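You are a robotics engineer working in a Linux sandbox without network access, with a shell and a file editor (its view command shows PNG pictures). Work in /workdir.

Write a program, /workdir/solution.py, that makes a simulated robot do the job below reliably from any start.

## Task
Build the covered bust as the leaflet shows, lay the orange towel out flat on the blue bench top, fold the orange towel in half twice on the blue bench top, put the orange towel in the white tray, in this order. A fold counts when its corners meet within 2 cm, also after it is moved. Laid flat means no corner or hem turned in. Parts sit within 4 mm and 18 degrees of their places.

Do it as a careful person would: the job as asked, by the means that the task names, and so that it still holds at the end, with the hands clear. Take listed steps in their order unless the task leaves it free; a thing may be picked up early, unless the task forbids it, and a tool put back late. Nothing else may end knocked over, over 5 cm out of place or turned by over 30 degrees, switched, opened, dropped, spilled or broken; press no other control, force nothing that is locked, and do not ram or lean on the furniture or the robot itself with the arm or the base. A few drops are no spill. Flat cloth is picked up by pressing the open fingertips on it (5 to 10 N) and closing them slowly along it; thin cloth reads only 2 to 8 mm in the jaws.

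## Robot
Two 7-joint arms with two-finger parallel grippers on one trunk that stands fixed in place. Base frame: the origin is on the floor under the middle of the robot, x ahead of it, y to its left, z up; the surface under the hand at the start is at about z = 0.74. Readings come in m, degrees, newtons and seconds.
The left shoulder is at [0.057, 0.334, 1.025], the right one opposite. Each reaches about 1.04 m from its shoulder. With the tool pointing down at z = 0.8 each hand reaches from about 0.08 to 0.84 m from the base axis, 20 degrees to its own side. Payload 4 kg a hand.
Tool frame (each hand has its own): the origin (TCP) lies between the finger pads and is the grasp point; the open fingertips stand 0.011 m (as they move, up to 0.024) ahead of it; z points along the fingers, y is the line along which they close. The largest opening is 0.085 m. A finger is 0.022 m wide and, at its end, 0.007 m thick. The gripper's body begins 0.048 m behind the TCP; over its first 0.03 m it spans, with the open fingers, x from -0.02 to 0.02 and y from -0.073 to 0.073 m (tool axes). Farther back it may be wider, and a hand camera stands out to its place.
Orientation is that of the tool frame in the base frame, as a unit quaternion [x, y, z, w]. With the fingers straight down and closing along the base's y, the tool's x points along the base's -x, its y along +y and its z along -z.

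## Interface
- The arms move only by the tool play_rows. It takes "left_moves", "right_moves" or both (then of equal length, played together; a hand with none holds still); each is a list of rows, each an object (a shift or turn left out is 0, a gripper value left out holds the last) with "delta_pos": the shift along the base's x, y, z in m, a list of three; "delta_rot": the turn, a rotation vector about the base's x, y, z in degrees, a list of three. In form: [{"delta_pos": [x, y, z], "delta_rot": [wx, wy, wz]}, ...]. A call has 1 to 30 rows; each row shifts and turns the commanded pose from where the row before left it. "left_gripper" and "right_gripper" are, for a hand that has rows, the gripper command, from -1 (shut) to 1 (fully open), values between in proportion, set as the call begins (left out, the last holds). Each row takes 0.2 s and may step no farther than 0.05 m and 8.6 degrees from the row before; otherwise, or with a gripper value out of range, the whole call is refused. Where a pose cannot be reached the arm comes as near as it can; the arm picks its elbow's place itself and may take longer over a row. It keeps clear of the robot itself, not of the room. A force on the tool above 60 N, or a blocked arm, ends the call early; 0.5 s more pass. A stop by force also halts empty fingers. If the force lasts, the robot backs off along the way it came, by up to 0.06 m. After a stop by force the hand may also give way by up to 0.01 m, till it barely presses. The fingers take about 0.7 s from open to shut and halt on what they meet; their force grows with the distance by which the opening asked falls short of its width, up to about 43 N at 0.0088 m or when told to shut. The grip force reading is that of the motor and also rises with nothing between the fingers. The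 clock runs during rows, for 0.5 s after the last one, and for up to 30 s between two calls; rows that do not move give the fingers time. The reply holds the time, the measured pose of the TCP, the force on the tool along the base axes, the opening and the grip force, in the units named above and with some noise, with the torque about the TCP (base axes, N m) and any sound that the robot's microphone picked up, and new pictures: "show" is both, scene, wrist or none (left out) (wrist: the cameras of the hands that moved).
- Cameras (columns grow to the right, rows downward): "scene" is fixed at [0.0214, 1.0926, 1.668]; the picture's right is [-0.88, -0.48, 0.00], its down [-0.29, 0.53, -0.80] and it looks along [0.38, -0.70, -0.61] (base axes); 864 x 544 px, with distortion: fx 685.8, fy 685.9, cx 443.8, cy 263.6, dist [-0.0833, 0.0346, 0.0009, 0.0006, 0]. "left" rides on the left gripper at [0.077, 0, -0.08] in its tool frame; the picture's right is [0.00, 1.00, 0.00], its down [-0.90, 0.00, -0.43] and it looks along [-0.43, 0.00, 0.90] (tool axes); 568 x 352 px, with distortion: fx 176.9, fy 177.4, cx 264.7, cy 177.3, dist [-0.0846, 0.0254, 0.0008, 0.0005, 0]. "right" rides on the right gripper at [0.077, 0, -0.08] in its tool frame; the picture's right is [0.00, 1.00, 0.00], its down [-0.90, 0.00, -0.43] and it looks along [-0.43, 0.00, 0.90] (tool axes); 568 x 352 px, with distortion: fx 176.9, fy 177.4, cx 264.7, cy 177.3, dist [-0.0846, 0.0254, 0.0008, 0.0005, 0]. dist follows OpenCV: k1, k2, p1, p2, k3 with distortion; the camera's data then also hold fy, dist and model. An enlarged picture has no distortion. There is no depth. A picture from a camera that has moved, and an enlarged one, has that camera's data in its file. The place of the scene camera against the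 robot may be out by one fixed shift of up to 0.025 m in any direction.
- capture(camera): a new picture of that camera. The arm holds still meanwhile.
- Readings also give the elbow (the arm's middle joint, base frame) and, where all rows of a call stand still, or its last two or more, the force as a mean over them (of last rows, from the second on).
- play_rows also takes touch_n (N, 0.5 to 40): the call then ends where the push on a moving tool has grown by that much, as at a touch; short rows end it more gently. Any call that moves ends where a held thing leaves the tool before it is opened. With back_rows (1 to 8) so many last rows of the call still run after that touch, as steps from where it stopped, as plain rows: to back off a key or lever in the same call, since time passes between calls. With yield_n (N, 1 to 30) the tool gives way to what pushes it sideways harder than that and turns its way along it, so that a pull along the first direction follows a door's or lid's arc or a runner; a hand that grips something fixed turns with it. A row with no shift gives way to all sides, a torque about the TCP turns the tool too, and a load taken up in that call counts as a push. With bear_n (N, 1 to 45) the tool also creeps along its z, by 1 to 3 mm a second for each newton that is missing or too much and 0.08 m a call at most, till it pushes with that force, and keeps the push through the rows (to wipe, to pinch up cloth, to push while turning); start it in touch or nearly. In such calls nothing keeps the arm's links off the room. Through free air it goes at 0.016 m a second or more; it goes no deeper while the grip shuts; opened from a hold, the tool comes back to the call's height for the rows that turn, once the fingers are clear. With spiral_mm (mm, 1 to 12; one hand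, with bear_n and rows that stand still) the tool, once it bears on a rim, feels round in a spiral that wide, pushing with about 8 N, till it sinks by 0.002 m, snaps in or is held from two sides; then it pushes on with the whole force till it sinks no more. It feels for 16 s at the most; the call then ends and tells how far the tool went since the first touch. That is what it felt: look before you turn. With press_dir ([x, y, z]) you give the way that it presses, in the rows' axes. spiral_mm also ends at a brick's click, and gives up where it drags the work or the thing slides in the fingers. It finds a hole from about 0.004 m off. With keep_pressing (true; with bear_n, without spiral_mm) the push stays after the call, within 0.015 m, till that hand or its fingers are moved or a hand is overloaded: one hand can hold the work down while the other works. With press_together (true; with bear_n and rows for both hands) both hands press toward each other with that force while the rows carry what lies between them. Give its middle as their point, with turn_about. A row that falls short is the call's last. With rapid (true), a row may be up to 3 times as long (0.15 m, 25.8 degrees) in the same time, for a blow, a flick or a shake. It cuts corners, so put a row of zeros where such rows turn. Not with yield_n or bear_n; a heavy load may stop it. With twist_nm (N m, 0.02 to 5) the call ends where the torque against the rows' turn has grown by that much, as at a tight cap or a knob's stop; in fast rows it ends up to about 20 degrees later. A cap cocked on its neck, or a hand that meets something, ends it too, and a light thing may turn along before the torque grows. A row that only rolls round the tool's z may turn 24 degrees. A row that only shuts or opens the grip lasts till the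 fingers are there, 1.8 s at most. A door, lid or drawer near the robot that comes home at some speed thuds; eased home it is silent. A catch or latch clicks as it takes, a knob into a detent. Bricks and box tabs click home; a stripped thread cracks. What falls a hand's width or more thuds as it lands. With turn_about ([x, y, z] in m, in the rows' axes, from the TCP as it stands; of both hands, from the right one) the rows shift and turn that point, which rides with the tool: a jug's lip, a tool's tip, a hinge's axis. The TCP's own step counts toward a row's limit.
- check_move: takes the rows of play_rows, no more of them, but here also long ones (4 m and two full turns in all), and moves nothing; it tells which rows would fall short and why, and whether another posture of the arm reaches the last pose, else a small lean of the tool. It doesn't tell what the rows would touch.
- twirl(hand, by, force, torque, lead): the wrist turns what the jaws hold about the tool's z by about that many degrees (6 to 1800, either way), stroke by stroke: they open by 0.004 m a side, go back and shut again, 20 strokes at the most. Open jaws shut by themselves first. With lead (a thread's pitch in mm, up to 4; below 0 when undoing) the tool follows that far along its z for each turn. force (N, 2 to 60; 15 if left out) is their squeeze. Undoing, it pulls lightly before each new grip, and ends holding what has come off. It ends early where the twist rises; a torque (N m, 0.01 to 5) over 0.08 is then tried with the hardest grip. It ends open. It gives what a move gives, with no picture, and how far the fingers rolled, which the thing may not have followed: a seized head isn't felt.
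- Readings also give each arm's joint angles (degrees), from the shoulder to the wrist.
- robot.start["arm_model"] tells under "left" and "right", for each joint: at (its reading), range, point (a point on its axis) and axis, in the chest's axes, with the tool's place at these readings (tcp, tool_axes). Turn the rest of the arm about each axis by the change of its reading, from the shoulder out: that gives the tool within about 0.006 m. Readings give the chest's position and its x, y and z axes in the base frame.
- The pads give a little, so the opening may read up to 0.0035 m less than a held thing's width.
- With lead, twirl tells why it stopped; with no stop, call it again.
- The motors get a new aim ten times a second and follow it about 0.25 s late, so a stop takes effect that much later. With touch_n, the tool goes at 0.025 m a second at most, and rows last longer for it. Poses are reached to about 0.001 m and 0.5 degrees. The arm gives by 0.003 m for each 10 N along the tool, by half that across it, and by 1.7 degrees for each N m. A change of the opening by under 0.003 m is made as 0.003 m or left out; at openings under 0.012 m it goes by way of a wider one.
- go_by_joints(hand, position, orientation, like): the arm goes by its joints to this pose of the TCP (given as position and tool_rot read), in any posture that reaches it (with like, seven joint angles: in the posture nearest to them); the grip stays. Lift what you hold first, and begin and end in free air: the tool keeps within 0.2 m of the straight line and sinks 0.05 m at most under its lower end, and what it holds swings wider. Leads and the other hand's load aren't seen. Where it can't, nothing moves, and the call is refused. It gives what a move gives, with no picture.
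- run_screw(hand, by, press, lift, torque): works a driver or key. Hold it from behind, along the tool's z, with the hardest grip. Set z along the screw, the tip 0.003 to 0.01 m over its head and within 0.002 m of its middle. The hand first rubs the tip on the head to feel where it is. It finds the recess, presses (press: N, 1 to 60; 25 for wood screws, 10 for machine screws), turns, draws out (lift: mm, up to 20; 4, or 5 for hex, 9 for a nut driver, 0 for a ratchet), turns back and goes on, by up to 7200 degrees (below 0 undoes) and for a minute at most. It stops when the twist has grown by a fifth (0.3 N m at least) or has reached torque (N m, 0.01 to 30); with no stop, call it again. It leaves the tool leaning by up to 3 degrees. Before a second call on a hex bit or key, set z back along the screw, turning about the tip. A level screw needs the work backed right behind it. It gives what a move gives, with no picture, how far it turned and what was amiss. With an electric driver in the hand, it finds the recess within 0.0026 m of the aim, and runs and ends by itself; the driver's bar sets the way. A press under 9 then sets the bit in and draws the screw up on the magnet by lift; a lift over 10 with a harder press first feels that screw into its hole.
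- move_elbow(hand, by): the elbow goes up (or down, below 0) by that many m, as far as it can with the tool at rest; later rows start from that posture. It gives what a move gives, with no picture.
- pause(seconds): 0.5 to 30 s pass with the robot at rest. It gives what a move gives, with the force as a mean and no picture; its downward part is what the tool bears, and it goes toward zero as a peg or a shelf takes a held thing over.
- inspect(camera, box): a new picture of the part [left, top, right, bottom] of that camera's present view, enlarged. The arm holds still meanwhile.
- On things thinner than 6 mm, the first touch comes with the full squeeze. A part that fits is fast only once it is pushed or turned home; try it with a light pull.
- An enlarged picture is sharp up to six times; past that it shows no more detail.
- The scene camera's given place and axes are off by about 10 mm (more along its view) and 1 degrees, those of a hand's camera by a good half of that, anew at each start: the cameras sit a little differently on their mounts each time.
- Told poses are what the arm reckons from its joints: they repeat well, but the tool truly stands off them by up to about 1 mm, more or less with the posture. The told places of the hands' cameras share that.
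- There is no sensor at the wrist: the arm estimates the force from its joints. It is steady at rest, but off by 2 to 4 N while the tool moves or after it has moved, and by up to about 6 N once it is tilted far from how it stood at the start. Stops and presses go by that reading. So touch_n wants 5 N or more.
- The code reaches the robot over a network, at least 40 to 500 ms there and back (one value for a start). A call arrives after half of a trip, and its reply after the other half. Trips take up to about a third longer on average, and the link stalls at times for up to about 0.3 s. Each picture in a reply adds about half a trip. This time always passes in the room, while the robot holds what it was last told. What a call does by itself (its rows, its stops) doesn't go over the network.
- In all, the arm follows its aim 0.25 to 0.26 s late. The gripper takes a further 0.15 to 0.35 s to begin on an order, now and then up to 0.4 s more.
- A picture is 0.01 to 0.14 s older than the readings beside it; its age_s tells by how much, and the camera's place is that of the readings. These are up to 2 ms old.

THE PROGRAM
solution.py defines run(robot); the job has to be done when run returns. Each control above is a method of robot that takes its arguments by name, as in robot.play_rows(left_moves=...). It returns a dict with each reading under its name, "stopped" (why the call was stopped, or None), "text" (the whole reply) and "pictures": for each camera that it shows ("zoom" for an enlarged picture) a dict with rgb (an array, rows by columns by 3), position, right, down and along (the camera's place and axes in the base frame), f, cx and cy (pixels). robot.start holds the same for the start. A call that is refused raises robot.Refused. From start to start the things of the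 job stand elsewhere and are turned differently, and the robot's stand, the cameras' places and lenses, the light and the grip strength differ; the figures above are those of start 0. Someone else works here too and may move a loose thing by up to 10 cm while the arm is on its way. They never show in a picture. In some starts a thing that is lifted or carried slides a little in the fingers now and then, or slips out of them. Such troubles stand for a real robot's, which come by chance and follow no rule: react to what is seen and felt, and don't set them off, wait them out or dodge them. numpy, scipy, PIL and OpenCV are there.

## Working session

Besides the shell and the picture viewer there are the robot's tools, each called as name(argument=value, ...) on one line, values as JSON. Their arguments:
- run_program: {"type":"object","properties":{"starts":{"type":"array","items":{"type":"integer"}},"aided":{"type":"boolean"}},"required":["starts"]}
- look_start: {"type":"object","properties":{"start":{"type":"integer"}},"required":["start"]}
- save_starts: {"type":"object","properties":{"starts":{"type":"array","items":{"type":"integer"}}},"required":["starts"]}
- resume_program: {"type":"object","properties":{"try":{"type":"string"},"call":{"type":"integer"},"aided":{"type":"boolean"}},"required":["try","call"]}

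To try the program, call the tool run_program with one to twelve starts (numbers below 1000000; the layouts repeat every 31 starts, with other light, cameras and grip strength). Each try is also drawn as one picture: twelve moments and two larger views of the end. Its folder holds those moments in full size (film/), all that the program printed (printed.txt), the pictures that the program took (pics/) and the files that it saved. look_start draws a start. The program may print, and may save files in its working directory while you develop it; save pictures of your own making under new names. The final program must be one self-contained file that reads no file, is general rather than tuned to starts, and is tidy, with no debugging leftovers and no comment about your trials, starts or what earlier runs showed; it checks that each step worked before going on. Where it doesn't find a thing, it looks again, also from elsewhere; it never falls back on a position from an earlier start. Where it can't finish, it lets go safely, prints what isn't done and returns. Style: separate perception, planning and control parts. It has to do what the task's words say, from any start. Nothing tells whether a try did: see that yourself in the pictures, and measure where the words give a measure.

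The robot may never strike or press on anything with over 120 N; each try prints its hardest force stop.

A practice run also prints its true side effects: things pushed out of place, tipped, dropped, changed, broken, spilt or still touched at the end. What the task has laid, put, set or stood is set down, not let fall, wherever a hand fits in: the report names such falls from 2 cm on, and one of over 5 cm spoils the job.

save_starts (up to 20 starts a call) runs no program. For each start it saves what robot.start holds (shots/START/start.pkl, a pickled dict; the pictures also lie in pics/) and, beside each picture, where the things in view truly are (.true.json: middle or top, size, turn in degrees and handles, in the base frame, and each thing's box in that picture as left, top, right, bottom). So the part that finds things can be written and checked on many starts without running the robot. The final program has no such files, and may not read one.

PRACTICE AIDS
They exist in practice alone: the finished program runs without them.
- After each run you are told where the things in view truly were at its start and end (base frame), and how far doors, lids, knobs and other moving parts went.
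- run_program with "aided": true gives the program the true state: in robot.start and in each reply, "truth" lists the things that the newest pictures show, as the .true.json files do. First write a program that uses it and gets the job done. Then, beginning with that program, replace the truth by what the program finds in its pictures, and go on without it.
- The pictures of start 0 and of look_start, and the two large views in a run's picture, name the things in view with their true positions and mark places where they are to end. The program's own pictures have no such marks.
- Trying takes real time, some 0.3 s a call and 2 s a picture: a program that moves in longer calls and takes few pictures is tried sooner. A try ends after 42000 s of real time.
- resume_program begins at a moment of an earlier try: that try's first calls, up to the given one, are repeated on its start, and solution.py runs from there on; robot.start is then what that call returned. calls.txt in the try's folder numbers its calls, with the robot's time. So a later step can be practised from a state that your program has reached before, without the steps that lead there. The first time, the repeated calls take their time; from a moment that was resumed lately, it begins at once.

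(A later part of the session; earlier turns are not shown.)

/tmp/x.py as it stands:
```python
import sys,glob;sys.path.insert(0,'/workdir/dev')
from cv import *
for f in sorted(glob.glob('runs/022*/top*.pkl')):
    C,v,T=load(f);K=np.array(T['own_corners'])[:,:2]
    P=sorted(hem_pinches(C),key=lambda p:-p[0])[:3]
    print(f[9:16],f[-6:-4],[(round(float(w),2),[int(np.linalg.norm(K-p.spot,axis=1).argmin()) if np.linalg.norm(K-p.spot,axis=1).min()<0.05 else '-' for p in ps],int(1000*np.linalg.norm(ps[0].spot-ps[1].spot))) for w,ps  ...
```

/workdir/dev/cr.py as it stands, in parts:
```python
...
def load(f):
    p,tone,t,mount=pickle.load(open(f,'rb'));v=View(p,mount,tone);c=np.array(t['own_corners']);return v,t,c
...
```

```bash
cd /workdir && sed -n 265,346p src/70_towel.py && sed -n 1,115p src/45_cloth_plan.py
```

```text
        debug_lift(paths)
        if not (arms.follow({hand: path[:3] for hand, path in paths.items()}, step=0.02, turn=6, rest=2)
                and arms.follow({hand: path[3:] for hand, path in paths.items()}, step=0.015)):
            self.give_up_hold()
            return True
        self.let_go(["right"], (1, 0))
        self.laid_anew(np.array([site.front + 0.05, site.middle - 0.02]))
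        self.lays = 3 * [False]  # no hem of a folded towel is worth laying it by
        if not self.fold_over(site):
            arms.go("right", *HOME["right"])
            arms.shift("left", [0.06, 0, 0], step=0.015)
            self.let_go(["left"], (1, 0))
        return True

    def fold_over(self, site):
        """Turn the left half of the halved towel, whose crease the left hand still holds. False if that is not begun."""
        arms = self.arms
        for _ in range(4):
            view = self.view_from_above(self.near, 0.42, "right")
            strip = Cloth(view, self.near, 0.003)
            debug_view(view, strip)
            if not (self.holding(["left"]) and strip.lies_halved()):
                return False
            start, end, paths = second_fold(strip, arms.waypoint("left"), site)
            overhang = site.front - strip.near_corners()[0, 0]
            debug(f'HALVED overhang {1000 * overhang:.0f} {1000 * strip.tips[:2].ravel()}')
            if overhang < 0.018:
                return False
            if overhang > 0.035:
                arms.shift("left", [overhang - 0.03, 0, 0], step=0.01)
            elif self.take_by_faces(start, TWO_LAYERS):
                debug('FOLD 2')
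                if not arms.follow(paths, step=0.015, turn=6):
                    arms.follow({hand: path[-1:] for hand, path in paths.items()}, step=0.015, turn=6)
                debug(f'flipped {tw()}')
                self.let_go(["left"], strip.box.axes[0])
                debug(f'left off {tw()}')
                arms.follow({"left": [raised(arms.waypoint("left"), 0.1), (HOME["left"][0], [arms.yaw["left"]])]})
                self.slip_out(end)
                self.near, self.creases = end.spot + [0.06, 0.07], strip.box.axes
                return True
        return False

    def stow(self, packet):
        """One move toward the tray: slide the folded towel to overhang the bench's edge, or take it from there."""
        arms, plan = self.arms, self.place.plan
        site = folding_site(self.site, plan.tray)
        if plan.tray_holds(packet.middle):
            self.find_tray()
            slide = slide_to(packet, self.place.plan.tray[:2], 0, site)
        else:
            slide = slide_to_edge(packet, self.creases[1], site)
        if slide is not None:
            press, shift, turn = slide
            debug(f'SLIDE {1000 * shift} {turn:.0f}')
            if self.come_down(packet, {"right": (Pinch(press[0][:2], opening=0.06), press)}):
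                arms.drag({"right": (shift, turn)}, 0.06, 9)
                self.near, self.creases = arms.position("right")[:2], turned(self.creases, turn)
            return
        self.find_tray()
        tray = self.place.plan.tray
        start, path = stowing(packet, tray, site)
        debug('STOW')
        arms.go_home()
        if self.take_by_faces(start, FOUR_LAYERS):
            if arms.follow({"right": path}, step=0.015, turn=6):
                self.let_go(["right"], direction(tray[2]), STROKE)
            else:
                arms.set_down()
            self.near, self.creases = tray[:2], -self.creases
            arms.go_home()

    def find_tray(self):
        plan = self.place.plan
        if plan.tray is None or not plan.find_tray([self.view_from_above(plan.tray[:2])], 0.03):
            debug('tray not seen')
            self.place.survey()
        if self.place.plan.tray is None:
            raise Trouble("the tray was not found")
        debug(f'tray {self.place.plan.tray * [1000, 1000, 1]} {TRUTH["white tray"]["centre"]}')
        self.site = find_site(self.site.front, self.place.obstacles())

# ======================================================================================
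# Planning: pinches of the towel and the paths that lay it
# ======================================================================================

PINCH_OPENING = 0.038
PINCH_DEPTH = 0.035
PINCH_INSET = 0.013
HEM_MARGIN = 0.05
STROKE = 0.045
SHUT_FINGERTIP = 0.0238
LEANS = [np.zeros(2)] + [lean * direction(angle) for lean in range(6, 37, 6) for angle in range(0, 360, 30)]
# spot: where the fingers meet; inward: from the edge into the cloth, where only the outer finger is to move, else zero
Pinch = namedtuple("Pinch", "spot inward opening", defaults=(np.zeros(2), PINCH_OPENING))
# front: the x of the bench's front edge; middle: the y about which the towel is laid; columns: what stands round it
Site = namedtuple("Site", "front middle columns")


def find_site(front, columns):
    """The strip of the bench, from its front edge on, that has room for the open towel and suits both arms best.

    Tall things are given a wider berth than low ones.
    """
    beside = columns[columns[:, 0] - columns[:, 2] < front + TOWEL_WIDTH + 0.02]
    middles = np.arange(-0.3, 0.2, 0.005)
    gaps = np.abs(middles[:, None] - beside[:, 1]) - beside[:, 2] - TOWEL_LENGTH / 2 - 0.2 * (beside[:, 3] - BENCH_Z)
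    middle = middles[np.argmax(np.minimum(gaps.min(axis=1, initial=1.0), 0.04) - 0.1 * np.abs(middles))]
    return Site(front, middle, columns + np.outer(np.where(columns[:, 3] > BENCH_Z + 0.1, 0.008, 0.002), [0, 0, 1, 1]))


def fingertips_at(spot, attitude, height=0.0):
    """The waypoint that puts the lowest edge of the fingertips at that spot and height."""
    along = tool_rotation(attitude).apply(UP)
    return at_height(spot, height + 0.011 * np.linalg.norm(along[:2])) - along * SHUT_FINGERTIP, attitude


def hand_over(hand, spot, height, yaw, site, lean=(0.0, 0.0)):
    """The waypoint with the fingertips there, leaned further if a tall neighbour or the arm's length asks for it."""
    azimuth = heading(spot - SHOULDER[hand][:2])
    yaw = azimuth + SIDE[hand] * np.clip(SIDE[hand] * (yaw - azimuth), 20, 305)
    tall = site.columns[site.columns[:, 3] > BENCH_Z + 0.1]
    options = []
    for extra in LEANS:
        attitude = leaned_to_reach(hand, *fingertips_at(spot, np.r_[yaw, lean + extra], height))[1]
        waypoint = fingertips_at(spot, attitude, height)
        lacking = max(0.012 - clearance(waypoint, hand_balls(PINCH_OPENING), tall), 0)
        options.append((lacking + 0.0002 * np.linalg.norm(attitude[1:] - lean), waypoint))
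        if min(cost for cost, _ in options) <= 0.0002 * np.linalg.norm(extra) or len(options) == 1 and not lacking:
            break
    return min(options, key=lambda option: option[0])[1]


def open_fingers(pinch, waypoint):
    """Where the hand comes down for the pinch that ends at the waypoint."""
    return shifted(waypoint, -pinch.inward * pinch.opening / 2)


def approaches(holds):
    """Paths from high above down to where the open fingers are about to touch; holds are {hand: (pinch, waypoint)}."""
    return {hand: [leaned_to_reach(hand, *raised(open_fingers(*hold), by)) for by in (0.24, 0.11, 0.04, 0.007)]
            for hand, hold in holds.items()}


def pinch_waypoints(hand, pinch, site):
    """The ways (cost, waypoint) in which the hand can make the pinch with both fingertips level."""
    for turn, pitch in product((90, -90), range(-40, 41, 8)):
        yaw = heading(pinch.inward) + turn
        waypoint = fingertips_at(pinch.spot, unwound(hand, at_height(pinch.spot, 0), np.r_[yaw, pitch * direction(yaw)]))
        start = open_fingers(pinch, waypoint)
        if workable({hand: [start, raised(start, 0.05), raised(waypoint, 0.002)]}, site.columns, pinch.opening):
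            yield abs(pitch) / 8, waypoint


def corner_pinch(corner, hem=None):
    """A pinch across the corner's tip, or else square to that one of its hems."""
    if hem is None:
        inward = unit(corner.hems.sum(axis=0))
        return Pinch(corner.tip + (PINCH_DEPTH + 0.008) * inward, inward)
    along, other = corner.hems[hem], corner.hems[1 - hem]
    inward = unit(other - (other @ along) * along)
    return Pinch(corner.tip + PINCH_INSET * along + PINCH_DEPTH * other, inward)


def on_the_bench(pinch, site):
    return min(pinch.spot[0], pinch.spot[0] - pinch.opening * pinch.inward[0]) > site.front + 0.007


def hem_pinches(cloth):
    """Pairs of pinches (worth, pinches, short) on what may be one hem: at both its corners, or at one and farther along."""
    for one, two in combinations(cloth.corners, 2):
        length, line = np.linalg.norm(two.tip - one.tip), unit(two.tip - one.tip)
        hems = np.argmax(one.hems @ line), np.argmin(two.hems @ line)
        askew = np.degrees(np.arccos(np.clip([one.hems[hems[0]] @ line, -two.hems[hems[1]] @ line], -1, 1)))
        short = hems[0] == one.striped, hems[1] == two.striped
        full = TOWEL_WIDTH if short[0] else TOWEL_LENGTH
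        worth = (np.sqrt(one.score * two.score) * np.exp(-(askew @ askew) / 50 ** 2)
                 * np.interp(length / full, [0.5, 0.7, 0.9, 1.04, 1.1], [0, 0.6, 1, 1, 0])
                 * (0.1 if short[0] != short[1] else 0.7 if short[0] else 1) * (1 if hems[0] != hems[1] else 0.5))
        yield worth, [corner_pinch(one, hems[0]), corner_pinch(two, hems[1])], any(short)
    for corner, hem in product(cloth.corners, (0, 1)):
        points = cloth.hem_from(corner, hem)
        length = np.linalg.norm(points[-1] - corner.tip)
        if length > 0.14:
            first = corner_pinch(corner, hem)
            inward = turned(unit(points[-1] - points[-6]), 90)
            inward *= np.sign(inward @ first.inward)
            worth = corner.score * np.interp(length, [0.14, 0.25], [0.28, 0.38])
            yield worth, [first, Pinch(points[-3] + PINCH_DEPTH * inward, inward)], hem == corner.striped


def long_side_pinches(cloth):
    """Pairs of pinches (worth, pinches, short) at the ends of the near and the far side of a towel that lies open."""
    for side, inward in ((0, cloth.box.axes[0]), (2, -cloth.box.axes[0])):
        gaps, points = cloth.shortfall(side), np.linspace(*cloth.box.corners[side:side + 2], 25)
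        ends = np.argmin(gaps[:3] + [0, 0.007, 0.014]), 24 - np.argmin(gaps[:-4:-1] + [0, 0.007, 0.014])
        along = unit(points[-1] - points[0])
```

```bash
cd /workdir && cat src/50_control.py && cat dev/fl.py && cat dev/runv.py
```

```text
# ======================================================================================
# Control
# ======================================================================================

FULL_OPENING = 0.085
HOME = {hand: (np.array([0.38, side * 0.33, 1.09]), np.array([side * 90.0, 0, 0])) for hand, side in SIDE.items()}
DOWN = [0, 0, -1]
EASY_POSTURE = [0, 10, 0, 95, 0, 75, 75]


def gripper_command(opening):
    return float(np.clip(2 * opening / FULL_OPENING - 1, -1, 1))


class Arms:
    """Moves the two hands along waypoints (position, attitude) and keeps their latest readings."""

    def __init__(self, robot):
        self.robot = robot
        self.reading = robot.start
        self.lens = {hand: robot.start["pictures"][hand] for hand in SIDE}
        self.mount = {hand: np.zeros(6) for hand in SIDE}
        self.bench_tone = {hand: np.zeros(3) for hand in SIDE}
        self.yaw = {hand: heading(self.position(hand) - SHOULDER[hand])
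                    + side * (165 - self.reading[hand + "_joint angles"][6]) for hand, side in SIDE.items()}

    def position(self, hand):
        return np.array(self.reading[hand + "_position"])

    def rotation(self, hand):
        return Rotation.from_quat(self.reading[hand + "_tool_rot"])

    def attitude(self, hand):
        return tool_attitude(self.rotation(hand), self.yaw[hand])

    def waypoint(self, hand):
        return self.position(hand), self.attitude(hand)

    def width(self, hand):
        return self.reading[hand + "_width"]

    def force(self, hand):
        return np.array(self.reading[hand + "_force"])

    def _rows(self, paths, step, turn):
        """Rows that take the hands through their waypoints together, and where they end."""
        now = {hand: self.waypoint(hand) for hand in paths}
        rows = {hand: [] for hand in paths}
        for waypoints in zip(*paths.values()):
            goal = {hand: (now[hand][0] if position is None else np.array(position, float),
                           now[hand][1] if attitude is None else np.r_[attitude, 0.0, 0.0][:3])
                    for hand, (position, attitude) in zip(paths, waypoints)}
            count = max(1, *(int(np.ceil(max(np.linalg.norm(goal[hand][0] - now[hand][0]) / step,
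                                             np.linalg.norm(goal[hand][1] - now[hand][1]) / turn)))
                             for hand in paths))
            for hand in paths:
                attitudes = np.linspace(now[hand][1], goal[hand][1], count + 1)
                for before, after in zip(attitudes, attitudes[1:]):
                    change = tool_rotation(after) * tool_rotation(before).inv()
                    rows[hand].append({"delta_pos": ((goal[hand][0] - now[hand][0]) / count).tolist(),
                                       "delta_rot": change.as_rotvec(degrees=True).tolist()})
            now = goal
        return rows, now

    def follow(self, paths, step=0.045, turn=8.0, opening=None, rest=0, **options):
        """Play paths {hand: waypoints}; None in a waypoint keeps that part. True if all got to their ends."""
        rows, ends = self._rows(paths, step, turn)
        for hand in paths:
            rows[hand] += [{"delta_pos": [0, 0, 0]}] * rest
            if opening is not None:
                options[hand + "_gripper"] = gripper_command(opening)
        chunk = 20 if any(abs(ends[hand][1][0] - self.yaw[hand]) > 150 for hand in paths) else 30
        for first in range(0, len(rows[hand]), chunk):
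            moves = {hand + "_moves": rows[hand][first:first + chunk] for hand in paths}
            self.reading = self.robot.play_rows(**moves, **options)
            for hand in paths:
                self.yaw[hand] = self.attitude(hand)[0]
            if self.reading["stopped"]:
                return False
            if "out of reach" in self.reading["text"]:
                break
        return all(np.linalg.norm(self.position(hand) - position) < 0.012
                   and np.linalg.norm(self.attitude(hand) - attitude) < 5 for hand, (position, attitude) in ends.items())

    def go(self, hand, position=None, attitude=None, **options):
        return self.follow({hand: [(position, attitude)]}, **options)

    def shift(self, hand, by, **options):
        return self.go(hand, self.position(hand) + by, **options)

    def grip(self, hands, opening, rest=1, **options):
        """Set the opening with the hands at rest."""
        for hand in hands:
            options[hand + "_moves"] = [{"delta_pos": [0, 0, 0]}] * rest
            options[hand + "_gripper"] = gripper_command(opening)
        self.reading = self.robot.play_rows(**options)

    def pinch(self, pinches, press):
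        """Press the open fingertips down and gather the cloth for the pinches {hand: pinch}, which are of one kind."""
        opening, steps = next(iter(pinches.values())).opening, 4
        self.grip(pinches, opening, rest=5, bear_n=press, press_dir=DOWN)
        for step in range(1, steps + 1):
            orders = {hand + "_gripper": gripper_command(opening * (1 - step / steps)) for hand in pinches}
            for hand, pinch in pinches.items():
                orders[hand + "_moves"] = [{"delta_pos": [*(pinch.inward * opening / 2 / steps).tolist(), 0]}, {"delta_pos": [0, 0, 0]}]
            self.reading = self.robot.play_rows(**orders, bear_n=press, press_dir=DOWN)

    def unpinch(self, hands, opening):
        """Open the fingers with a light press, which spreads again what they had gathered."""
        for share in np.linspace(0, 1, 4):
            self.grip(hands, share * opening, rest=2 + (share == 0), bear_n=4, press_dir=DOWN)
        self.follow({hand: [raised(self.waypoint(hand), 0.07)] for hand in hands}, step=0.015)

    def drag(self, slides, opening, press):
        """Press the fingertips on the cloth, slide it by {hand: (shift, turn)}, and rise."""
        self.grip(slides, opening, rest=4, bear_n=press, press_dir=DOWN)
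        rows = int(np.clip(max(max(abs(turn) / 4, np.linalg.norm(shift) / 0.01) for shift, turn in slides.values()), 10, 30))
        orders = {hand + "_moves": [{"delta_pos": [*(shift / rows).tolist(), 0], "delta_rot": [0, 0, turn / rows]}] * rows
                  for hand, (shift, turn) in slides.items()}
        self.reading = self.robot.play_rows(**orders, bear_n=press, press_dir=DOWN)
        self.follow({hand: [raised(self.waypoint(hand), 0.05)] for hand in slides}, step=0.02)

    def tension(self):
        """Twice the pull of what the hands hold between them."""
        return (self.force("right") - self.force("left")) @ unit(self.position("left") - self.position("right"))

    def can_follow(self, paths):
        rows, _ = self._rows(paths, 0.2, 40)
        try:
            text = self.robot.check_move(**{hand + "_moves": rows[hand] for hand in paths})["text"]
        except self.robot.Refused:
            return False
        return "short" not in text

    def set_down(self):
        """Lower whatever the hands hold until it bears on something, and open them."""
        hands = [hand for hand in SIDE if self.width(hand) > 0.0008 and self.reading[hand + "_finger_force"] > 10]
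        if hands:
            self.follow({hand: [(at_height(self.position(hand), 0.03), None)] for hand in hands}, step=0.005, touch_n=7)
            self.grip(hands, FULL_OPENING, rest=4)

    def make_way(self, paths):
        """Take the hand that has no path up and aside, well away from the other one's."""
        for hand in SIDE.keys() - paths.keys():
            side, (home, attitude) = SIDE[hand], HOME[hand]
            beyond = max(0, *(side * (position - home)[1] + 0.22 for path in paths.values() for position, _ in path))
            self.follow({hand: [raised(self.waypoint(hand), 0.06 * (self.position(hand)[2] < home[2] - 0.05)),
                                (home + min(beyond, 0.22) * np.array([-0.5, side, 0]), attitude)]})

    def go_home(self):
        """Raise both hands and draw them in, and undo any awkward posture of the arms."""
        self.follow({hand: [(np.r_[self.position(hand)[:2], max(self.position(hand)[2], 1.0)], None),
                            (HOME[hand][0], [self.yaw[hand]])] for hand in SIDE})
        for hand, (position, attitude) in HOME.items():
            try:
                self.reading = self.robot.go_by_joints(hand=hand, position=position.tolist(), like=EASY_POSTURE,
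                                                       orientation=tool_rotation(attitude).as_quat().tolist())
                self.yaw[hand] = attitude[0]
            except self.robot.Refused:
                self.go(hand, position, attitude)

    def look(self, hand, target, radius):
        """An enlarged view of the hand's camera that takes in that radius round the target."""
        lens, rotation = self.lens[hand], self.rotation(hand)
        local = (rotation.inv().apply(target - self.position(hand)) - CAMERA_PLACE) @ CAMERA_AXES
        flat = local[:2] / local[2]
        flat *= 1 + lens["dist"][0] * (flat @ flat) + lens["dist"][1] * (flat @ flat) ** 2
        size = np.array(lens["rgb"].shape[1::-1])
        half = np.clip(radius * lens["f"] / local[2], size[1] / 12, size[1] / 2)
        middle = np.clip(flat * lens["f"] + [lens["cx"], lens["cy"]], half, size - half)
        return self._enlarge(hand, np.r_[middle - half, middle + half])

    def look_around(self, hand):
        """Four overlapping views that take in what the hand's camera sees clear of the fingers."""
        return [self._enlarge(hand, np.array([left, top, left + 216, top + 134]))
                for top in (0, 100) for left in (70, 244)]

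    def _enlarge(self, hand, box):
        reply = self.robot.inspect(camera=hand, box=np.round(box).astype(int).tolist())
        return View(reply["pictures"]["zoom"], self.mount[hand], self.bench_tone[hand])


import sys;sys.path.insert(0,'/workdir/dev')
from cr import *
import re
I=lambda x:np.round(1000*np.array(x)).astype(int)
out=[]
for d in sorted(glob.glob('/workdir/runs/1[01][4678]_start*')):
    r=d.split('/')[-1][:3]
    if r not in('106','108','114','117'): continue
    L=open(d+'/log.txt').read().split('\n')
    for i,l in enumerate(L):
        m=re.search(r'VIEW(\d+).* open ([\d.]+)',l)
        if not m or float(m[2])<0.93: continue
        v,t,c=load(f'{d}/top{int(m[1]):02d}.pkl');s=Cloth(v,np.array(t['centre']),0.002);q,off=s.quadrilateral
        sides=np.linalg.norm(q-np.roll(q,1,0),axis=1);se=np.abs(sides-[TOWEL_WIDTH,TOWEL_LENGTH]*2).max()
        if off>0.02 or se>0.012: continue
        gaps=cKDTree(s.outline).query(q)[0];D=np.linalg.norm(c[:,None]-np.c_[q,np.full(4,.741)],axis=2);k=D.argmin(0)
        a,b=s.box.axes;sh=[s.corner_shade(x*a,y*b) for x,y in((-1,1),(-1,-1),(1,-1),(1,1))]
        nxt=' '.join(L[i+1:i+14]);story=''
        if 'FOLD 1' in L[i+1]:
            V=[x for x in L[i+1:i+25] if 'VIEW' in x][:2];story='F1 '+' '.join((re.search(r'(PAIRS|SPREAD) \d+',x) or [''])[0] for x in V)+(' H' if 'HALVED' in nxt else '')
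        out.append((f"{r}:{d.split('start')[1]}:{m[1]}",s.lies_flat(),off,se,gaps,D.min(0),c[k,2]-.74,np.array(sh),story,float(m[2])))
pickle.dump(out,open('/workdir/dev/fl.pkl','wb'))
for n,f,off,se,g,e,z,sh,story,op in sorted(out,key=lambda o:(o[1],o[5].max())):
    if f: print(n,'off',I(off),'gap',I(g),'true',I(e),'shade',np.round(100*sh).astype(int),story)
print(len(out))
import sys,json,glob,os,pickle;sys.path[:0]=['/workdir/dev','/workdir/tools']
import sol
sol.debug=lambda *a,**k:None
from sol import *
from mont import mont
from PIL import Image
def pic(f):
    j=json.load(open(f[:-4]+'.json'));j['rgb']=np.array(Image.open(f).convert('RGB'))
    for k in('position','right','down','along'): j[k]=np.array(j[k])
    return j
class Run:
    def __init__(s,d):
        s.d=d='/workdir/runs/'+d;s.files=sorted(glob.glob(d+'/pics/*_zoom.png'))
        c=d+'/cal.pkl'
        if not os.path.exists(c):
            P=[pic(f) for f in s.files[:48]];S={h:[P[8*i+4*k:8*i+4*k+4] for i in range(6)] for k,h in enumerate(SIDE)}
            pickle.dump(({h:fit_mount(S[h]) for h in SIDE},{h:find_bench_tone(sum(S[h],[])) for h in SIDE}),open(c,'wb'))
        s.mount,s.tone=pickle.load(open(c,'rb'))
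    def view(s,n,h='left'): return View(pic(f'{s.d}/pics/{n:03d}_zoom.png'),s.mount[h],s.tone[h])
    def survey(s): return [View(pic(f),s.mount[h],s.tone[h]) for i,f in enumerate(s.files[:48]) for h in [list(SIDE)[i//4%2]]]
```

```bash
cd /workdir && cat dev/cr.py && cat > dev/fl2.py <<'E'
import pickle,numpy as np
I=lambda x:np.round(1000*np.array(x)).astype(int)
out=pickle.load(open('/workdir/dev/fl.pkl','rb'))
print(len(out),sum(o[1] for o in out))
for n,f,off,se,g,e,z,sh,story,op in sorted(out,key=lambda o:(o[1],o[5].max())):
    if f and e.max()>0.010: print(n,'gap',I(g),'dev',I(e),'z',I(z),'sh',np.round(100*sh).astype(int),story)
E
python3 dev/fl2.py
```

```text
"""rectified towel views: cr.py COLS SCALE top*.pkl (true corners as dots)"""
import sys;sys.path.insert(0,'/workdir/dev')
from runv import *
def load(f):
    p,tone,t,mount=pickle.load(open(f,'rb'));v=View(p,mount,tone);c=np.array(t['own_corners']);return v,t,c
def rect(v,mid,h=0.003,R=(0.16,0.22),cell=0.0008):
    xs=mid[0]-np.arange(-R[0],R[0],cell);ys=mid[1]-np.arange(-R[1],R[1],cell);X,Y=np.meshgrid(xs,ys,indexing='ij')
    uv=v.project(np.c_[X.ravel(),Y.ravel(),np.full(X.size,0.74+h)]).reshape(*X.shape,2).astype(np.float32)
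    return cv2.remap(np.ascontiguousarray(v.rgb),uv[...,0],uv[...,1],cv2.INTER_CUBIC),lambda p:(int((mid[1]+R[1]-p[1])/cell),int((mid[0]+R[0]-p[0])/cell))
if __name__=='__main__':
    ims=[]
    for f in sys.argv[3:]:
        v,t,c=load(f);im,px=rect(v,t['centre'],R=eval(os.environ.get('R','(0.16,0.22)')))
        for p in c: cv2.circle(im,px(p),2,(0,255,0),-1)
        cv2.putText(im,f.split('/')[-2][4:]+f[-6:-4],(3,14),0,0.5,(255,255,0),1);ims.append(im)
    mont(ims,int(sys.argv[1]),scale=float(sys.argv[2]))
167 114
108:36:16 gap [5 3 2 6] dev [ 4  3 10  9] z [ 3  1 11  1] sh [14  9 15 10] F1 PAIRS 23 PAIRS 26
117:81:12 gap [7 5 1 2] dev [ 7  2 10  7] z [1 1 9 6] sh [4 2 5 3] F1  
117:81:5 gap [6 3 6 5] dev [11  4  7  2] z [1 1 1 1] sh [17  5  9 18] F1 PAIRS 10 SPREAD 16 H
106:12:14 gap [3 6 5 1] dev [ 6  3  4 11] z [ 7  1  1 11] sh [13  9 19 11] F1 PAIRS 13 PAIRS 10
108:58:8 gap [ 2 11  2  3] dev [ 1 11  4  1] z [1 4 3 1] sh [10 51 77 14] 
117:77:4 gap [8 2 4 1] dev [ 7  3 12  9] z [ 1  3  7 10] sh [7 4 4 5] F1 PAIRS 14 SPREAD 13 H
106:12:22 gap [3 3 5 0] dev [ 3  3 12  3] z [ 3  1 10  4] sh [10  6  9 10] F1 PAIRS 9 PAIRS 9 H
108:43:15 gap [1 2 9 3] dev [10  5 12 12] z [10  6  5  8] sh [13  9 21 49] 
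106:2:10 gap [2 1 2 3] dev [ 1  8  1 12] z [ 1  9  1 12] sh [11 13 13 17] F1 PAIRS 12 SPREAD 10 H
106:0:8 gap [5 3 1 4] dev [ 2  1 12  7] z [ 1  1 13  1] sh [3 3 4 8] F1   H
114:68:9 gap [5 3 0 2] dev [ 2  2 11 13] z [ 1  1 12 13] sh [ 8 12  5 11] F1 PAIRS 5 PAIRS 3
106:12:4 gap [5 2 0 1] dev [ 1  4 13 12] z [ 1  5 13 12] sh [ 6  9  9 13] F1 PAIRS 7 PAIRS 8 H
114:71:13 gap [4 5 2 7] dev [ 1  3 13  8] z [ 1  1 14  1] sh [ 7  9 13 53] F1  PAIRS 3 H
108:36:23 gap [1 4 1 4] dev [ 5  3  4 14] z [ 6 -1  1 12] sh [18  6  8 15] F1  PAIRS 13 H
114:66:5 gap [3 2 0 2] dev [ 8  3  7 14] z [ 8  4  8 14] sh [6 6 7 8] F1  PAIRS 43
114:71:14 gap [4 5 2 6] dev [ 1  4 14  5] z [ 1  1 14  1] sh [ 7 10  8 41] F1 PAIRS 3 SPREAD 10 H
114:66:4 gap [4 4 2 2] dev [ 9  2  8 14] z [ 9  1  9 14] sh [6 4 8 8] F1  
108:44:15 gap [11  3  2  1] dev [10  1 14  7] z [ 1  1 13  8] sh [17 10  7  8] 
108:36:24 gap [2 5 2 5] dev [ 8  5  2 14] z [ 8 -3  1 12] sh [23  7  8 14] F1 PAIRS 13 PAIRS 13 H
108:35:7 gap [3 4 4 3] dev [ 2  5  9 15] z [ 1  1  9 14] sh [ 9  6  8 16] F1 PAIRS 19 SPREAD 22 H
117:79:21 gap [8 8 5 1] dev [ 9  8 14 15] z [ 1  1 11 15] sh [16 11 21 17] F1   H
106:29:6 gap [6 4 6 1] dev [ 4 12 15 15] z [ 1 11 10 15] sh [ 8 13 48 19] F1 PAIRS 23 PAIRS 23
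106:7:12 gap [2 3 1 1] dev [ 5  2  2 15] z [ 6  3  2 15] sh [17  8 11  7] F1 PAIRS 21 PAIRS 24 H
108:35:5 gap [4 7 1 0] dev [ 3  5  8 15] z [ 1  1  9 15] sh [10  8  5 16] F1   H
108:55:11 gap [3 5 0 2] dev [ 2  4  7 15] z [ 1  1  8 16] sh [ 8 10  8 27] F1 PAIRS 20 PAIRS 15
117:79:7 gap [6 6 3 8] dev [ 4 13 15  8] z [ 1 11 15  1] sh [ 5 26 19 26] F1 PAIRS 12 SPREAD 37 H
108:43:20 gap [3 4 3 1] dev [ 9  2 16  8] z [ 8  2 15  8] sh [ 7  7 14 17] F1 PAIRS 18 SPREAD 22 H
108:32:18 gap [4 4 0 1] dev [ 2  3 12 16] z [ 1  3 13 16] sh [ 8  9  6 19] F1 PAIRS 26 PAIRS 27
106:13:13 gap [2 7 1 2] dev [10  9  9 16] z [ 9  1  7 14] sh [16  4  5  9] F1 PAIRS 27 PAIRS 23
108:34:8 gap [2 3 1 1] dev [ 1  1  9 16] z [ 1  1 10 16] sh [ 6  5  4 20] F1 PAIRS 22 PAIRS 21
108:36:7 gap [4 2 3 5] dev [ 2  3 16  5] z [ 1  1 16  1] sh [10  7 19 33] F1 PAIRS 6 SPREAD 32 H
114:64:17 gap [2 2 1 7] dev [ 3 16  1  7] z [ 1 16  1  1] sh [ 9 26 12 33] F1 PAIRS 30 PAIRS 28
117:83:7 gap [2 9 1 3] dev [ 3 16  3  2] z [ 1 10  3  1] sh [ 7 34 15 24] F1 PAIRS 21 SPREAD 13 H
106:9:15 gap [3 6 1 4] dev [ 5  3 11 17] z [ 5  1 11 16] sh [11  4  2 28] F1 PAIRS 23 SPREAD 23 H
108:44:14 gap [11  4  2  1] dev [10  1 17 12] z [ 1  1 16 13] sh [15 12 11 13] 
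117:79:23 gap [5 4 9 3] dev [ 3  2 17 13] z [ 1  1 11 13] sh [ 7  8 21 13] F1 PAIRS 20 SPREAD 19 H
108:34:16 gap [ 3  4 10  3] dev [ 1  3 17  5] z [1 1 9 5] sh [ 9  4 33 10] 
108:34:17 gap [3 6 4 2] dev [ 1 13 17 18] z [ 1 11 16 17] sh [ 6 25 10 22] F1 PAIRS 17 PAIRS 17 H
117:82:19 gap [9 5 1 1] dev [ 6  2 18  6] z [ 1  1 17  7] sh [11  7 35  8] 
106:2:9 gap [ 3  5  3 12] dev [ 0 18  1 13] z [ 1 15  1  4] sh [20 38  7 31] 
108:60:6 gap [2 4 2 6] dev [ 2  1 16 18] z [ 1  1 16 16] sh [ 6  5 10 18] F1 PAIRS 7 SPREAD 27 H
114:72:21 gap [ 3 10  2  1] dev [ 1 11 10 18] z [ 1  7  9 17] sh [ 6  9  5 19] F1 PAIRS 16 PAIRS 16 H
114:65:29 gap [2 5 1 7] dev [ 8 15 11 18] z [ 9 14 11 13] sh [18 30  7 24] F1 PAIRS 24 PAIRS 24 H
114:68:23 gap [5 3 1 2] dev [ 4  5 13 18] z [ 3  1 13 17] sh [13  6 11 19] F1 PAIRS 22 PAIRS 6
106:5:9 gap [4 5 1 3] dev [ 6  2  2 18] z [ 1  1  1 15] sh [25 16  4 28] F1 PAIRS 21 SPREAD 29 H
108:58:9 gap [4 2 1 1] dev [11  3 18  9] z [10  4 17 10] sh [  8   4 109   4] F1 PAIRS 26 PAIRS 27 H
117:76:8 gap [4 3 5 6] dev [ 4  9  5 18] z [3 9 1 1] sh [11 12 19  7] F1 PAIRS 40 PAIRS 35
106:0:13 gap [7 7 5 1] dev [14  4 18 17] z [13  1 17 17] sh [39  4 10 15] F1 PAIRS 27 SPREAD 11 H
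106:9:11 gap [6 4 1 0] dev [18  2 14 13] z [16  1 14 13] sh [22 48 46  6] F1 PAIRS 30 SPREAD 20 H
106:12:21 gap [ 2  3 12  1] dev [ 3  3 19  3] z [ 3  1 12  4] sh [ 9  8 14 11] 
108:32:11 gap [4 5 4 5] dev [ 2  3 19 17] z [ 1  1 17 16] sh [ 5  3 21 36] F1  
108:31:8 gap [5 1 0 2] dev [ 4 16 19  9] z [ 1 16 18  9] sh [12 46 60 16] F1 PAIRS 9 PAIRS 9
117:82:20 gap [11  5  3  2] dev [10  2 19  7] z [ 1  1 19  8] sh [14  6  8  4] F1  
106:13:12 gap [3 8 0 3] dev [11  9 10 20] z [ 9  1 10 18] sh [12  4  5 16] 
117:84:37 gap [5 6 5 7] dev [ 3  8 21 13] z [ 1  6 18  2] sh [ 8 36 17 21] F1 PAIRS 17 SPREAD 30 H
117:80:6 gap [4 4 0 1] dev [21  3 13 11] z [19  1 13 11] sh [40  6  6  9] F1 PAIRS 37 SPREAD 46 H
117:75:3 gap [8 3 1 2] dev [ 7  5 21 13] z [ 1  5 20 14] sh [ 4  5 15 12] F1  PAIRS 11 H
108:32:23 gap [2 5 5 3] dev [ 3  5 21 18] z [ 4  3 18 17] sh [ 6 12 34 18] F1 PAIRS 22 PAIRS 12 H
114:66:24 gap [ 2 10  0  4] dev [ 5 17 17 21] z [ 6 12 17 19] sh [ 7 34 17 37] F1  
108:44:18 gap [10  3  6  0] dev [ 7  2 21 13] z [ 1  1 18 13] sh [16  8 19 13] 
108:36:5 gap [12  2  2  0] dev [21  1 16  9] z [15  1 15  9] sh [64 21 19 11] 
108:36:4 gap [11  4  2  1] dev [21  2 15 10] z [15  1 15 10] sh [59  7 14 14] 
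106:24:3 gap [5 5 1 2] dev [ 4  3 22 11] z [ 1  1 21 12] sh [ 7 10 17 10] F1 PAIRS 11 PAIRS 10 H
108:33:12 gap [3 4 4 2] dev [ 3  2 22 19] z [ 2  1 20 19] sh [ 8  3 23 29] F1 PAIRS 17 SPREAD 24 H
114:62:23 gap [2 3 5 2] dev [ 9  4 22 14] z [10  5 20 15] sh [20 28 31 14] F1 PAIRS 29 PAIRS 26 H
108:32:6 gap [3 6 6 3] dev [ 0  5 22 18] z [ 1  1 20 18] sh [ 5  5 40 30] F1 PAIRS 23 PAIRS 23
114:64:3 gap [6 6 4 0] dev [ 4  5 22 15] z [ 1  1 21 15] sh [ 6  5 36 11] F1  PAIRS 11 H
108:43:17 gap [1 7 1 7] dev [10 13 13 22] z [10 11 14 15] sh [42 29 15 44] 
106:2:4 gap [2 5 6 9] dev [ 1  6  5 22] z [ 1  4  1 18] sh [18  7 12 18] 
117:75:4 gap [3 4 4 1] dev [ 1  3 22 11] z [ 1  1 20 12] sh [ 5  5 17  8] F1 PAIRS 11 SPREAD 12 H
114:68:29 gap [7 3 0 3] dev [ 4  2 22 21] z [ 1  1 23 21] sh [ 8  5 16 16] F1 PAIRS 29 PAIRS 36 H
108:43:19 gap [2 2 2 8] dev [ 2  8 13 22] z [ 2  8 13 16] sh [ 11  16 110  42] 
108:34:14 gap [4 4 1 0] dev [ 2  4 23  7] z [ 1  1 23  6] sh [ 6  5 30 11] F1  
114:64:4 gap [5 6 5 1] dev [ 0  3 23 16] z [ 1  1 21 16] sh [ 7  4 26 14] F1 PAIRS 11 SPREAD 14 H
114:66:20 gap [10  4  8  1] dev [11  4 23 11] z [ 1  1 14 11] sh [ 8  4 40 12] F1  
106:27:12 gap [1 4 4 2] dev [ 9  4 23  3] z [ 9  1 21  2] sh [20 17  6 18] F1 PAIRS 14 SPREAD 13 H
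106:7:4 gap [6 5 2 5] dev [ 5  4 17 23] z [ 3  1 18 18] sh [ 6  4 18 37] F1  
108:43:18 gap [1 2 1 8] dev [ 4  7 13 23] z [ 5  8 13 16] sh [16 17 20 47] 
117:76:20 gap [5 4 1 5] dev [ 2  5 13 23] z [ 1  1 14 20] sh [ 7  7  8 31] F1 PAIRS 18 SPREAD 25 H
114:38:4 gap [0 5 2 8] dev [ 2 23  3  6] z [ 1 20  1  1] sh [12 44  5 28] F1 PAIRS 25 PAIRS 25 H
106:24:16 gap [9 3 5 1] dev [10  2 24 14] z [ 1  1 21 14] sh [15  7 26  9] 
114:72:4 gap [5 2 4 0] dev [25  4  6  1] z [23  1  1  1] sh [73  4 14  9] F1 PAIRS 38 PAIRS 30
106:24:17 gap [4 1 8 2] dev [ 3  2 25 14] z [ 1  1 22 14] sh [ 8  6 26 13] F1 PAIRS 9 SPREAD 21 H
114:65:6 gap [5 4 6 1] dev [14  7 25 18] z [14  7 22 17] sh [48 11 20 22] F1 PAIRS 28 SPREAD 11 H
117:85:4 gap [3 8 9 2] dev [ 3  7 11 26] z [ 1  1  1 23] sh [ 9  8 14 19] F1 PAIRS 21 PAIRS 21
108:44:20 gap [12  4  4  1] dev [11  4 26 12] z [ 1  1 23 11] sh [18 44 24  5] 
117:74:18 gap [4 3 9 1] dev [12  4 26  4] z [12  4 21  3] sh [23  8 33 23] F1 PAIRS 19 SPREAD 14 H
108:44:21 gap [5 1 6 1] dev [ 5  1 26 11] z [ 1  1 23 11] sh [ 7 94 24  9] F1 PAIRS 11 SPREAD 14 H
114:70:4 gap [4 7 9 5] dev [ 3  5 27 21] z [1 1 1 1] sh [10  6  7  9] F1   H
108:31:17 gap [4 6 5 7] dev [ 3  4 27  6] z [ 1  3 23  1] sh [21 14 47 26] F1 PAIRS 7 SPREAD 13 H
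117:74:44 gap [9 7 9 1] dev [19  6 27 16] z [16  1 22 16] sh [43 50 38 13] F1 PAIRS 34 SPREAD 20 H
106:29:23 gap [ 2 12  0  9] dev [ 1 27  6 25] z [ 1 13  2 21] sh [ 9 40 16 46] 
106:29:21 gap [ 5 10  3 10] dev [ 1 27  5 28] z [ 1 20  4 21] sh [  6  70  23 146] 
117:74:5 gap [7 5 7 1] dev [25  3 28 12] z [23  1 23 11] sh [29  7 35 10] F1 PAIRS 38 SPREAD 24 H
108:44:11 gap [ 6  4  1 11] dev [ 3  2 14 29] z [ 2  1 14 19] sh [10  6 10 27] 
117:82:28 gap [ 8  4  2 12] dev [ 6  6  5 29] z [ 1  6  5 17] sh [ 5  9 11 45] F1  
106:3:10 gap [3 3 3 0] dev [14  2 30 12] z [14  2 27 12] sh [30  7 34 12] F1 PAIRS 28 SPREAD 10 H
108:44:13 gap [ 3  4  1 11] dev [ 0  3 16 30] z [ 1  1 15 19] sh [ 7  8 47 31] 
108:36:22 gap [2 6 2 9] dev [ 6  3  3 31] z [ 6  1  1 24] sh [18  9 10 49] 
114:62:6 gap [9 4 0 2] dev [32  2  8  6] z [29  1  9  4] sh [50  4  3  6] F1 PAIRS 40 SPREAD 9 H
```

```bash
cd /workdir && cat mk.sh && cat dev/dbg.py && cat dev/d1.py dev/d2.py dev/d4.py && cat dev/state.txt && wc dev/x.py
```

```text
#!/bin/bash
cd /workdir; cat src/*.py > dev/sol.py; cat src/*.py dev/dbg.py > solution.py; for f in "$@"; do cat dev/$f.py >> solution.py; done; python3 -c "import ast;ast.parse(open('solution.py').read())"

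import pickle,time
STATE='*';TRUTH={};G={};LOG=open('log.txt','w',buffering=1)
def log(*a): print(*a,file=LOG)
np.set_printoptions(precision=1,suppress=True,linewidth=200)
class Spy:
    """dev wrapper: keeps truth, prints stops"""
    def __init__(s,r):
        s._r=r;s.Refused=r.Refused;s.start=dict(r.start);s.note(r.start);s.n=0;s.last=r.start
        if 'left_position' not in s.start or not {'left','right','scene'}<=set(s.start.get('pictures') or {}):
            pics={h:s.note(r.capture(camera=h))['pictures'][h] for h in('left','right','scene')}
            s.start=dict(r.pause(seconds=0.5));s.start['pictures']=pics;s.n=4
        G['spy']=s
    def note(s,r):
        for t in r.get('truth') or []: TRUTH[t['name']+('_top' if 'top' in t else '')]=t
        if 'left_position' in r: s.last=r
        for n in ('clear dust cover','white tray','bust stand','leaflet'):
            if n in TRUTH and 'watch' in G:
                p=np.array(TRUTH[n]['centre']);q=G['watch'].setdefault(n,p)
                if np.linalg.norm(p-q)>0.0016: log(f'  MOVED #{s.n} {n} {1000*(p-q)}',*[(1000*np.array(s.last[h+'_position']),np.round(G['arms'].attitude(h))) for h in SIDE]);G['watch'][n]=p
        if 'short' in (r.get('text') or '') and 'left_position' in r: log('  SHORT',[x for x in r['text'].split('\n') if 'short' in x][0][:200])
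        if r.get('stopped'): log('  STOP',r['time_s'],r['stopped'].split('; the comm')[0])
        return r
    def __getattr__(s,n):
        f=getattr(s._r,n)
        def call(**k):
            s.n+=1
            if n=='play_rows' and 'cols' in G:
                for h in SIDE:
                    p,R=np.array(s.last[h+'_position']),Rotation.from_quat(s.last[h+'_tool_rot']);B=hand_balls(max(s.last[h+'_width'],(k.get(h+'_gripper',-1)+1)*0.0425));best=(1,)
                    for row in k.get(h+'_moves',[]):
                        p=p+row['delta_pos'];R=Rotation.from_rotvec(row.get('delta_rot',[0,0,0]),degrees=True)*R;w=(p,tool_attitude(R,0));c=clearance(w,B,G['cols'])
                        if c<best[0]: best=(c,w)
                    if best[0]<0.003:
                        import traceback;log(f'  NEAR #{s.n} {h} {1000*best[0]:.0f} at {1000*best[1][0]} {best[1][1]}',[x.name for x in traceback.extract_stack()[-5:-1]])
            return s.note(f(**k))
        return call
def st(A,h):
    r=A.reading;return f"t={r['time_s']} p={r[h+'_position']} F={r[h+'_force']} w={r[h+'_width']} ff={r[h+'_finger_force']}"
def tw():
    t=TRUTH['orange towel'];c=np.array(t['own_corners']);d=np.linalg.norm(c[:,None]-c,axis=2)*1000;return f"{np.round(1000*(c-[0,0,.74])).astype(int).tolist()} open {t['lies_open']} top {1000*(t['top_z']-.74):.0f}"+(f" SPREAD {d.max():.0f}" if d.max()<80 else f" PAIRS {np.sort(d,1)[:,1].max():.0f}" if np.sort(d,1)[:,1].max()<50 else '')
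NAMES={'stand':'bust stand','cover':'clear dust cover','plinth':'walnut plinth','neck':'grey bust neck','head':'grey bust head'}
def debug(msg,thing=None,pose=None,level=0.0):
    r=G['spy'].last;o=f"#{G['spy'].n} t{r['time_s']:.0f} {msg}"
    if thing is not None:
        o+=' '+thing.name
        t=TRUTH.get(NAMES[thing.name])
        if pose is None: o+=' None'
        elif t:
            y=t['yaw']+180;q=np.array(t['centre'][:2])+direction(y)*{'head':-0.0192,'neck':-0.0062}.get(thing.name,0)
            o+=f" true-est {(q-pose[:2])*1000} z {(t['foot_top_z'][0]-0.74-level)*1000:.0f} yaw {wrap(y-pose[2],thing.period or 360) if thing is not COVER else 0:.1f} tilt {t['tilt']}"
        else: o+=f" {pose*[1000,1000,1]}"
    log(o+f" | w {r['left_width']*1000:.1f} F {r['left_force']} j7 {r['left_joint angles'][6]:.0f}")
_v=[0]
def debug_view(view,cloth):
    _v[0]+=1;pickle.dump((view.picture,view.bench_tone,TRUTH['orange towel'],G['arms'].mount[min(SIDE,key=lambda h:np.linalg.norm(G['arms'].position(h)-view.origin))]),open(f'top{_v[0]:02d}.pkl','wb'))
    q,m=cloth.quadrilateral
    log(f"#{G['spy'].n} t{G['spy'].last['time_s']:.0f} VIEW{_v[0]} {tw()} area {cloth.area/.10275:.2f} whole {cloth.whole} misfit {m*1000:.0f} sides {np.linalg.norm(q-np.roll(q,1,0),axis=1)*1000}")
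def setup(robot,bust=True):
    """survey and bust, or the state that an earlier try saved"""
    import os
    S=Spy(robot);A=G['arms']=Arms(S);P=Workplace(A)
    if robot.start['time_s']>1:
        import glob
        for f in sorted(glob.glob(f'/workdir/runs/{STATE}/state.pkl'))[::-1]:
            d=pickle.load(open(f,'rb'))
            if np.linalg.norm(d['poses'][0][:2]-TRUTH['blue bench top_top']['top'][:2]-[-0.055,0.29])<0.004: break
        log('state',f)
        A.mount,A.bench_tone=d['mount'],d['tone'];P.plan=BenchPlan();P.plan.__dict__.update(d["plan"],views=[]);P.plan.grid=Grid((0.15, -0.95), (1.25, 0.95), 0.005)
        P.poses=dict(zip(P.poses,d['poses']));P.built=list(Bust.order);G['watch']={};G['cols']=P.obstacles();return S,A,P
    P.survey()
    try: Bust(P).build()
    except Trouble as e: log('BUST FAILED',e);A.set_down()
    pickle.dump(dict(mount=A.mount,tone=A.bench_tone,plan={k:v for k,v in P.plan.__dict__.items() if k not in('views','grid')},poses=list(P.poses.values())),open('state.pkl','wb'))
    G['watch']={};G['cols']=P.obstacles();log(f'#{S.n} BUST DONE');return S,A,P
_s=[0]
def debug_shot(tag,*hands,r=0.06):
    A=G['arms']
    for h in hands:
        v=A.look(h,A.position(h)+A.rotation(h).apply([0,0,0.035]),r);_s[0]+=1
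        cv2.imwrite(f's{_v[0]:02d}_{_s[0]:02d}_{tag}_{h}.png',cv2.resize(np.ascontiguousarray(v.rgb[:,:,::-1]),None,fx=.7,fy=.7,interpolation=cv2.INTER_AREA))
def debug_lift(paths):
    G['arms'].follow({h:p[:1] for h,p in paths.items()},step=0.02,turn=6);debug_shot('F1lift',*SIDE)

STEPS=50
def run(robot):
    S,A,P=setup(robot);A.go_home();T=Towel(P)
    try: T.fold_and_stow();log('DONE')
    except Trouble as e: log(e)
    A.go_home();log('covered',Bust(P).covered());A.go_home()

STEPS=7
def run(robot):
    S,A,P=setup(robot);T=Towel(P)
    try: T.fold_and_stow();log('DONE')
    except Trouble as e: log(e)

STEPS=2
def run(robot):
    global CLOSING,stowing,STATE
    STATE=open('/workdir/dev/state.txt').read().strip()
    S,A,P=setup(robot);T=Towel(P);v=variant()
    wait,lift,endh,lean=eval(open('/workdir/dev/variants.txt').read())[v];log('wait,lift,endh,lean',wait,lift,endh,lean)
    if lift: CLOSING=(([0.003, 0.005], -0.010, 0.043), ([0.001, 0.003], 0.002, 0.027), ([0, 0], 0.011, 0.012), ([0, 0], 0.014, 0))
    old=stowing
    def stowing(packet,tray,site):
        start,path=old(packet,tray,site);end=Slant(tray[:2], tray[2], -270, 0)
        path[-2]=pad_at(backed_off(end,-0.03)._replace(lean=lean*0.7),0.03);path[-1]=pad_at(backed_off(end,-0.06)._replace(lean=lean),endh)
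        return start,path
    T.creases=np.array([[0,1.],[-1,0]]);T.near=np.array([T.site.front+0.07,-0.06]);T.spread=lambda c:log('REJECTED')
    f=A.follow
    def fol(paths,**k):
        if len(paths.get('right',()))==8:
            scene(A,'p0',r=50,p=A.position('right')+[0.05,0,-0.02]);log(st(A,'right'),A.attitude('right'))
            for _ in range(wait): A.grip(['right'],0,rest=3);log(st(A,'right'))
            ok=f(paths,**k);scene(A,f'c',r=50,p=A.position('right')-0.04*UP);log(ok,st(A,'right'));return ok
        return f(paths,**k)
    A.follow=fol
    try: T.fold_and_stow();log('DONE')
    except Trouble as e: log(e)
    scene(A,'end',r=50,p=at_height(P.plan.tray,0.01))
117_start74
 110  300 8561 dev/x.py
```

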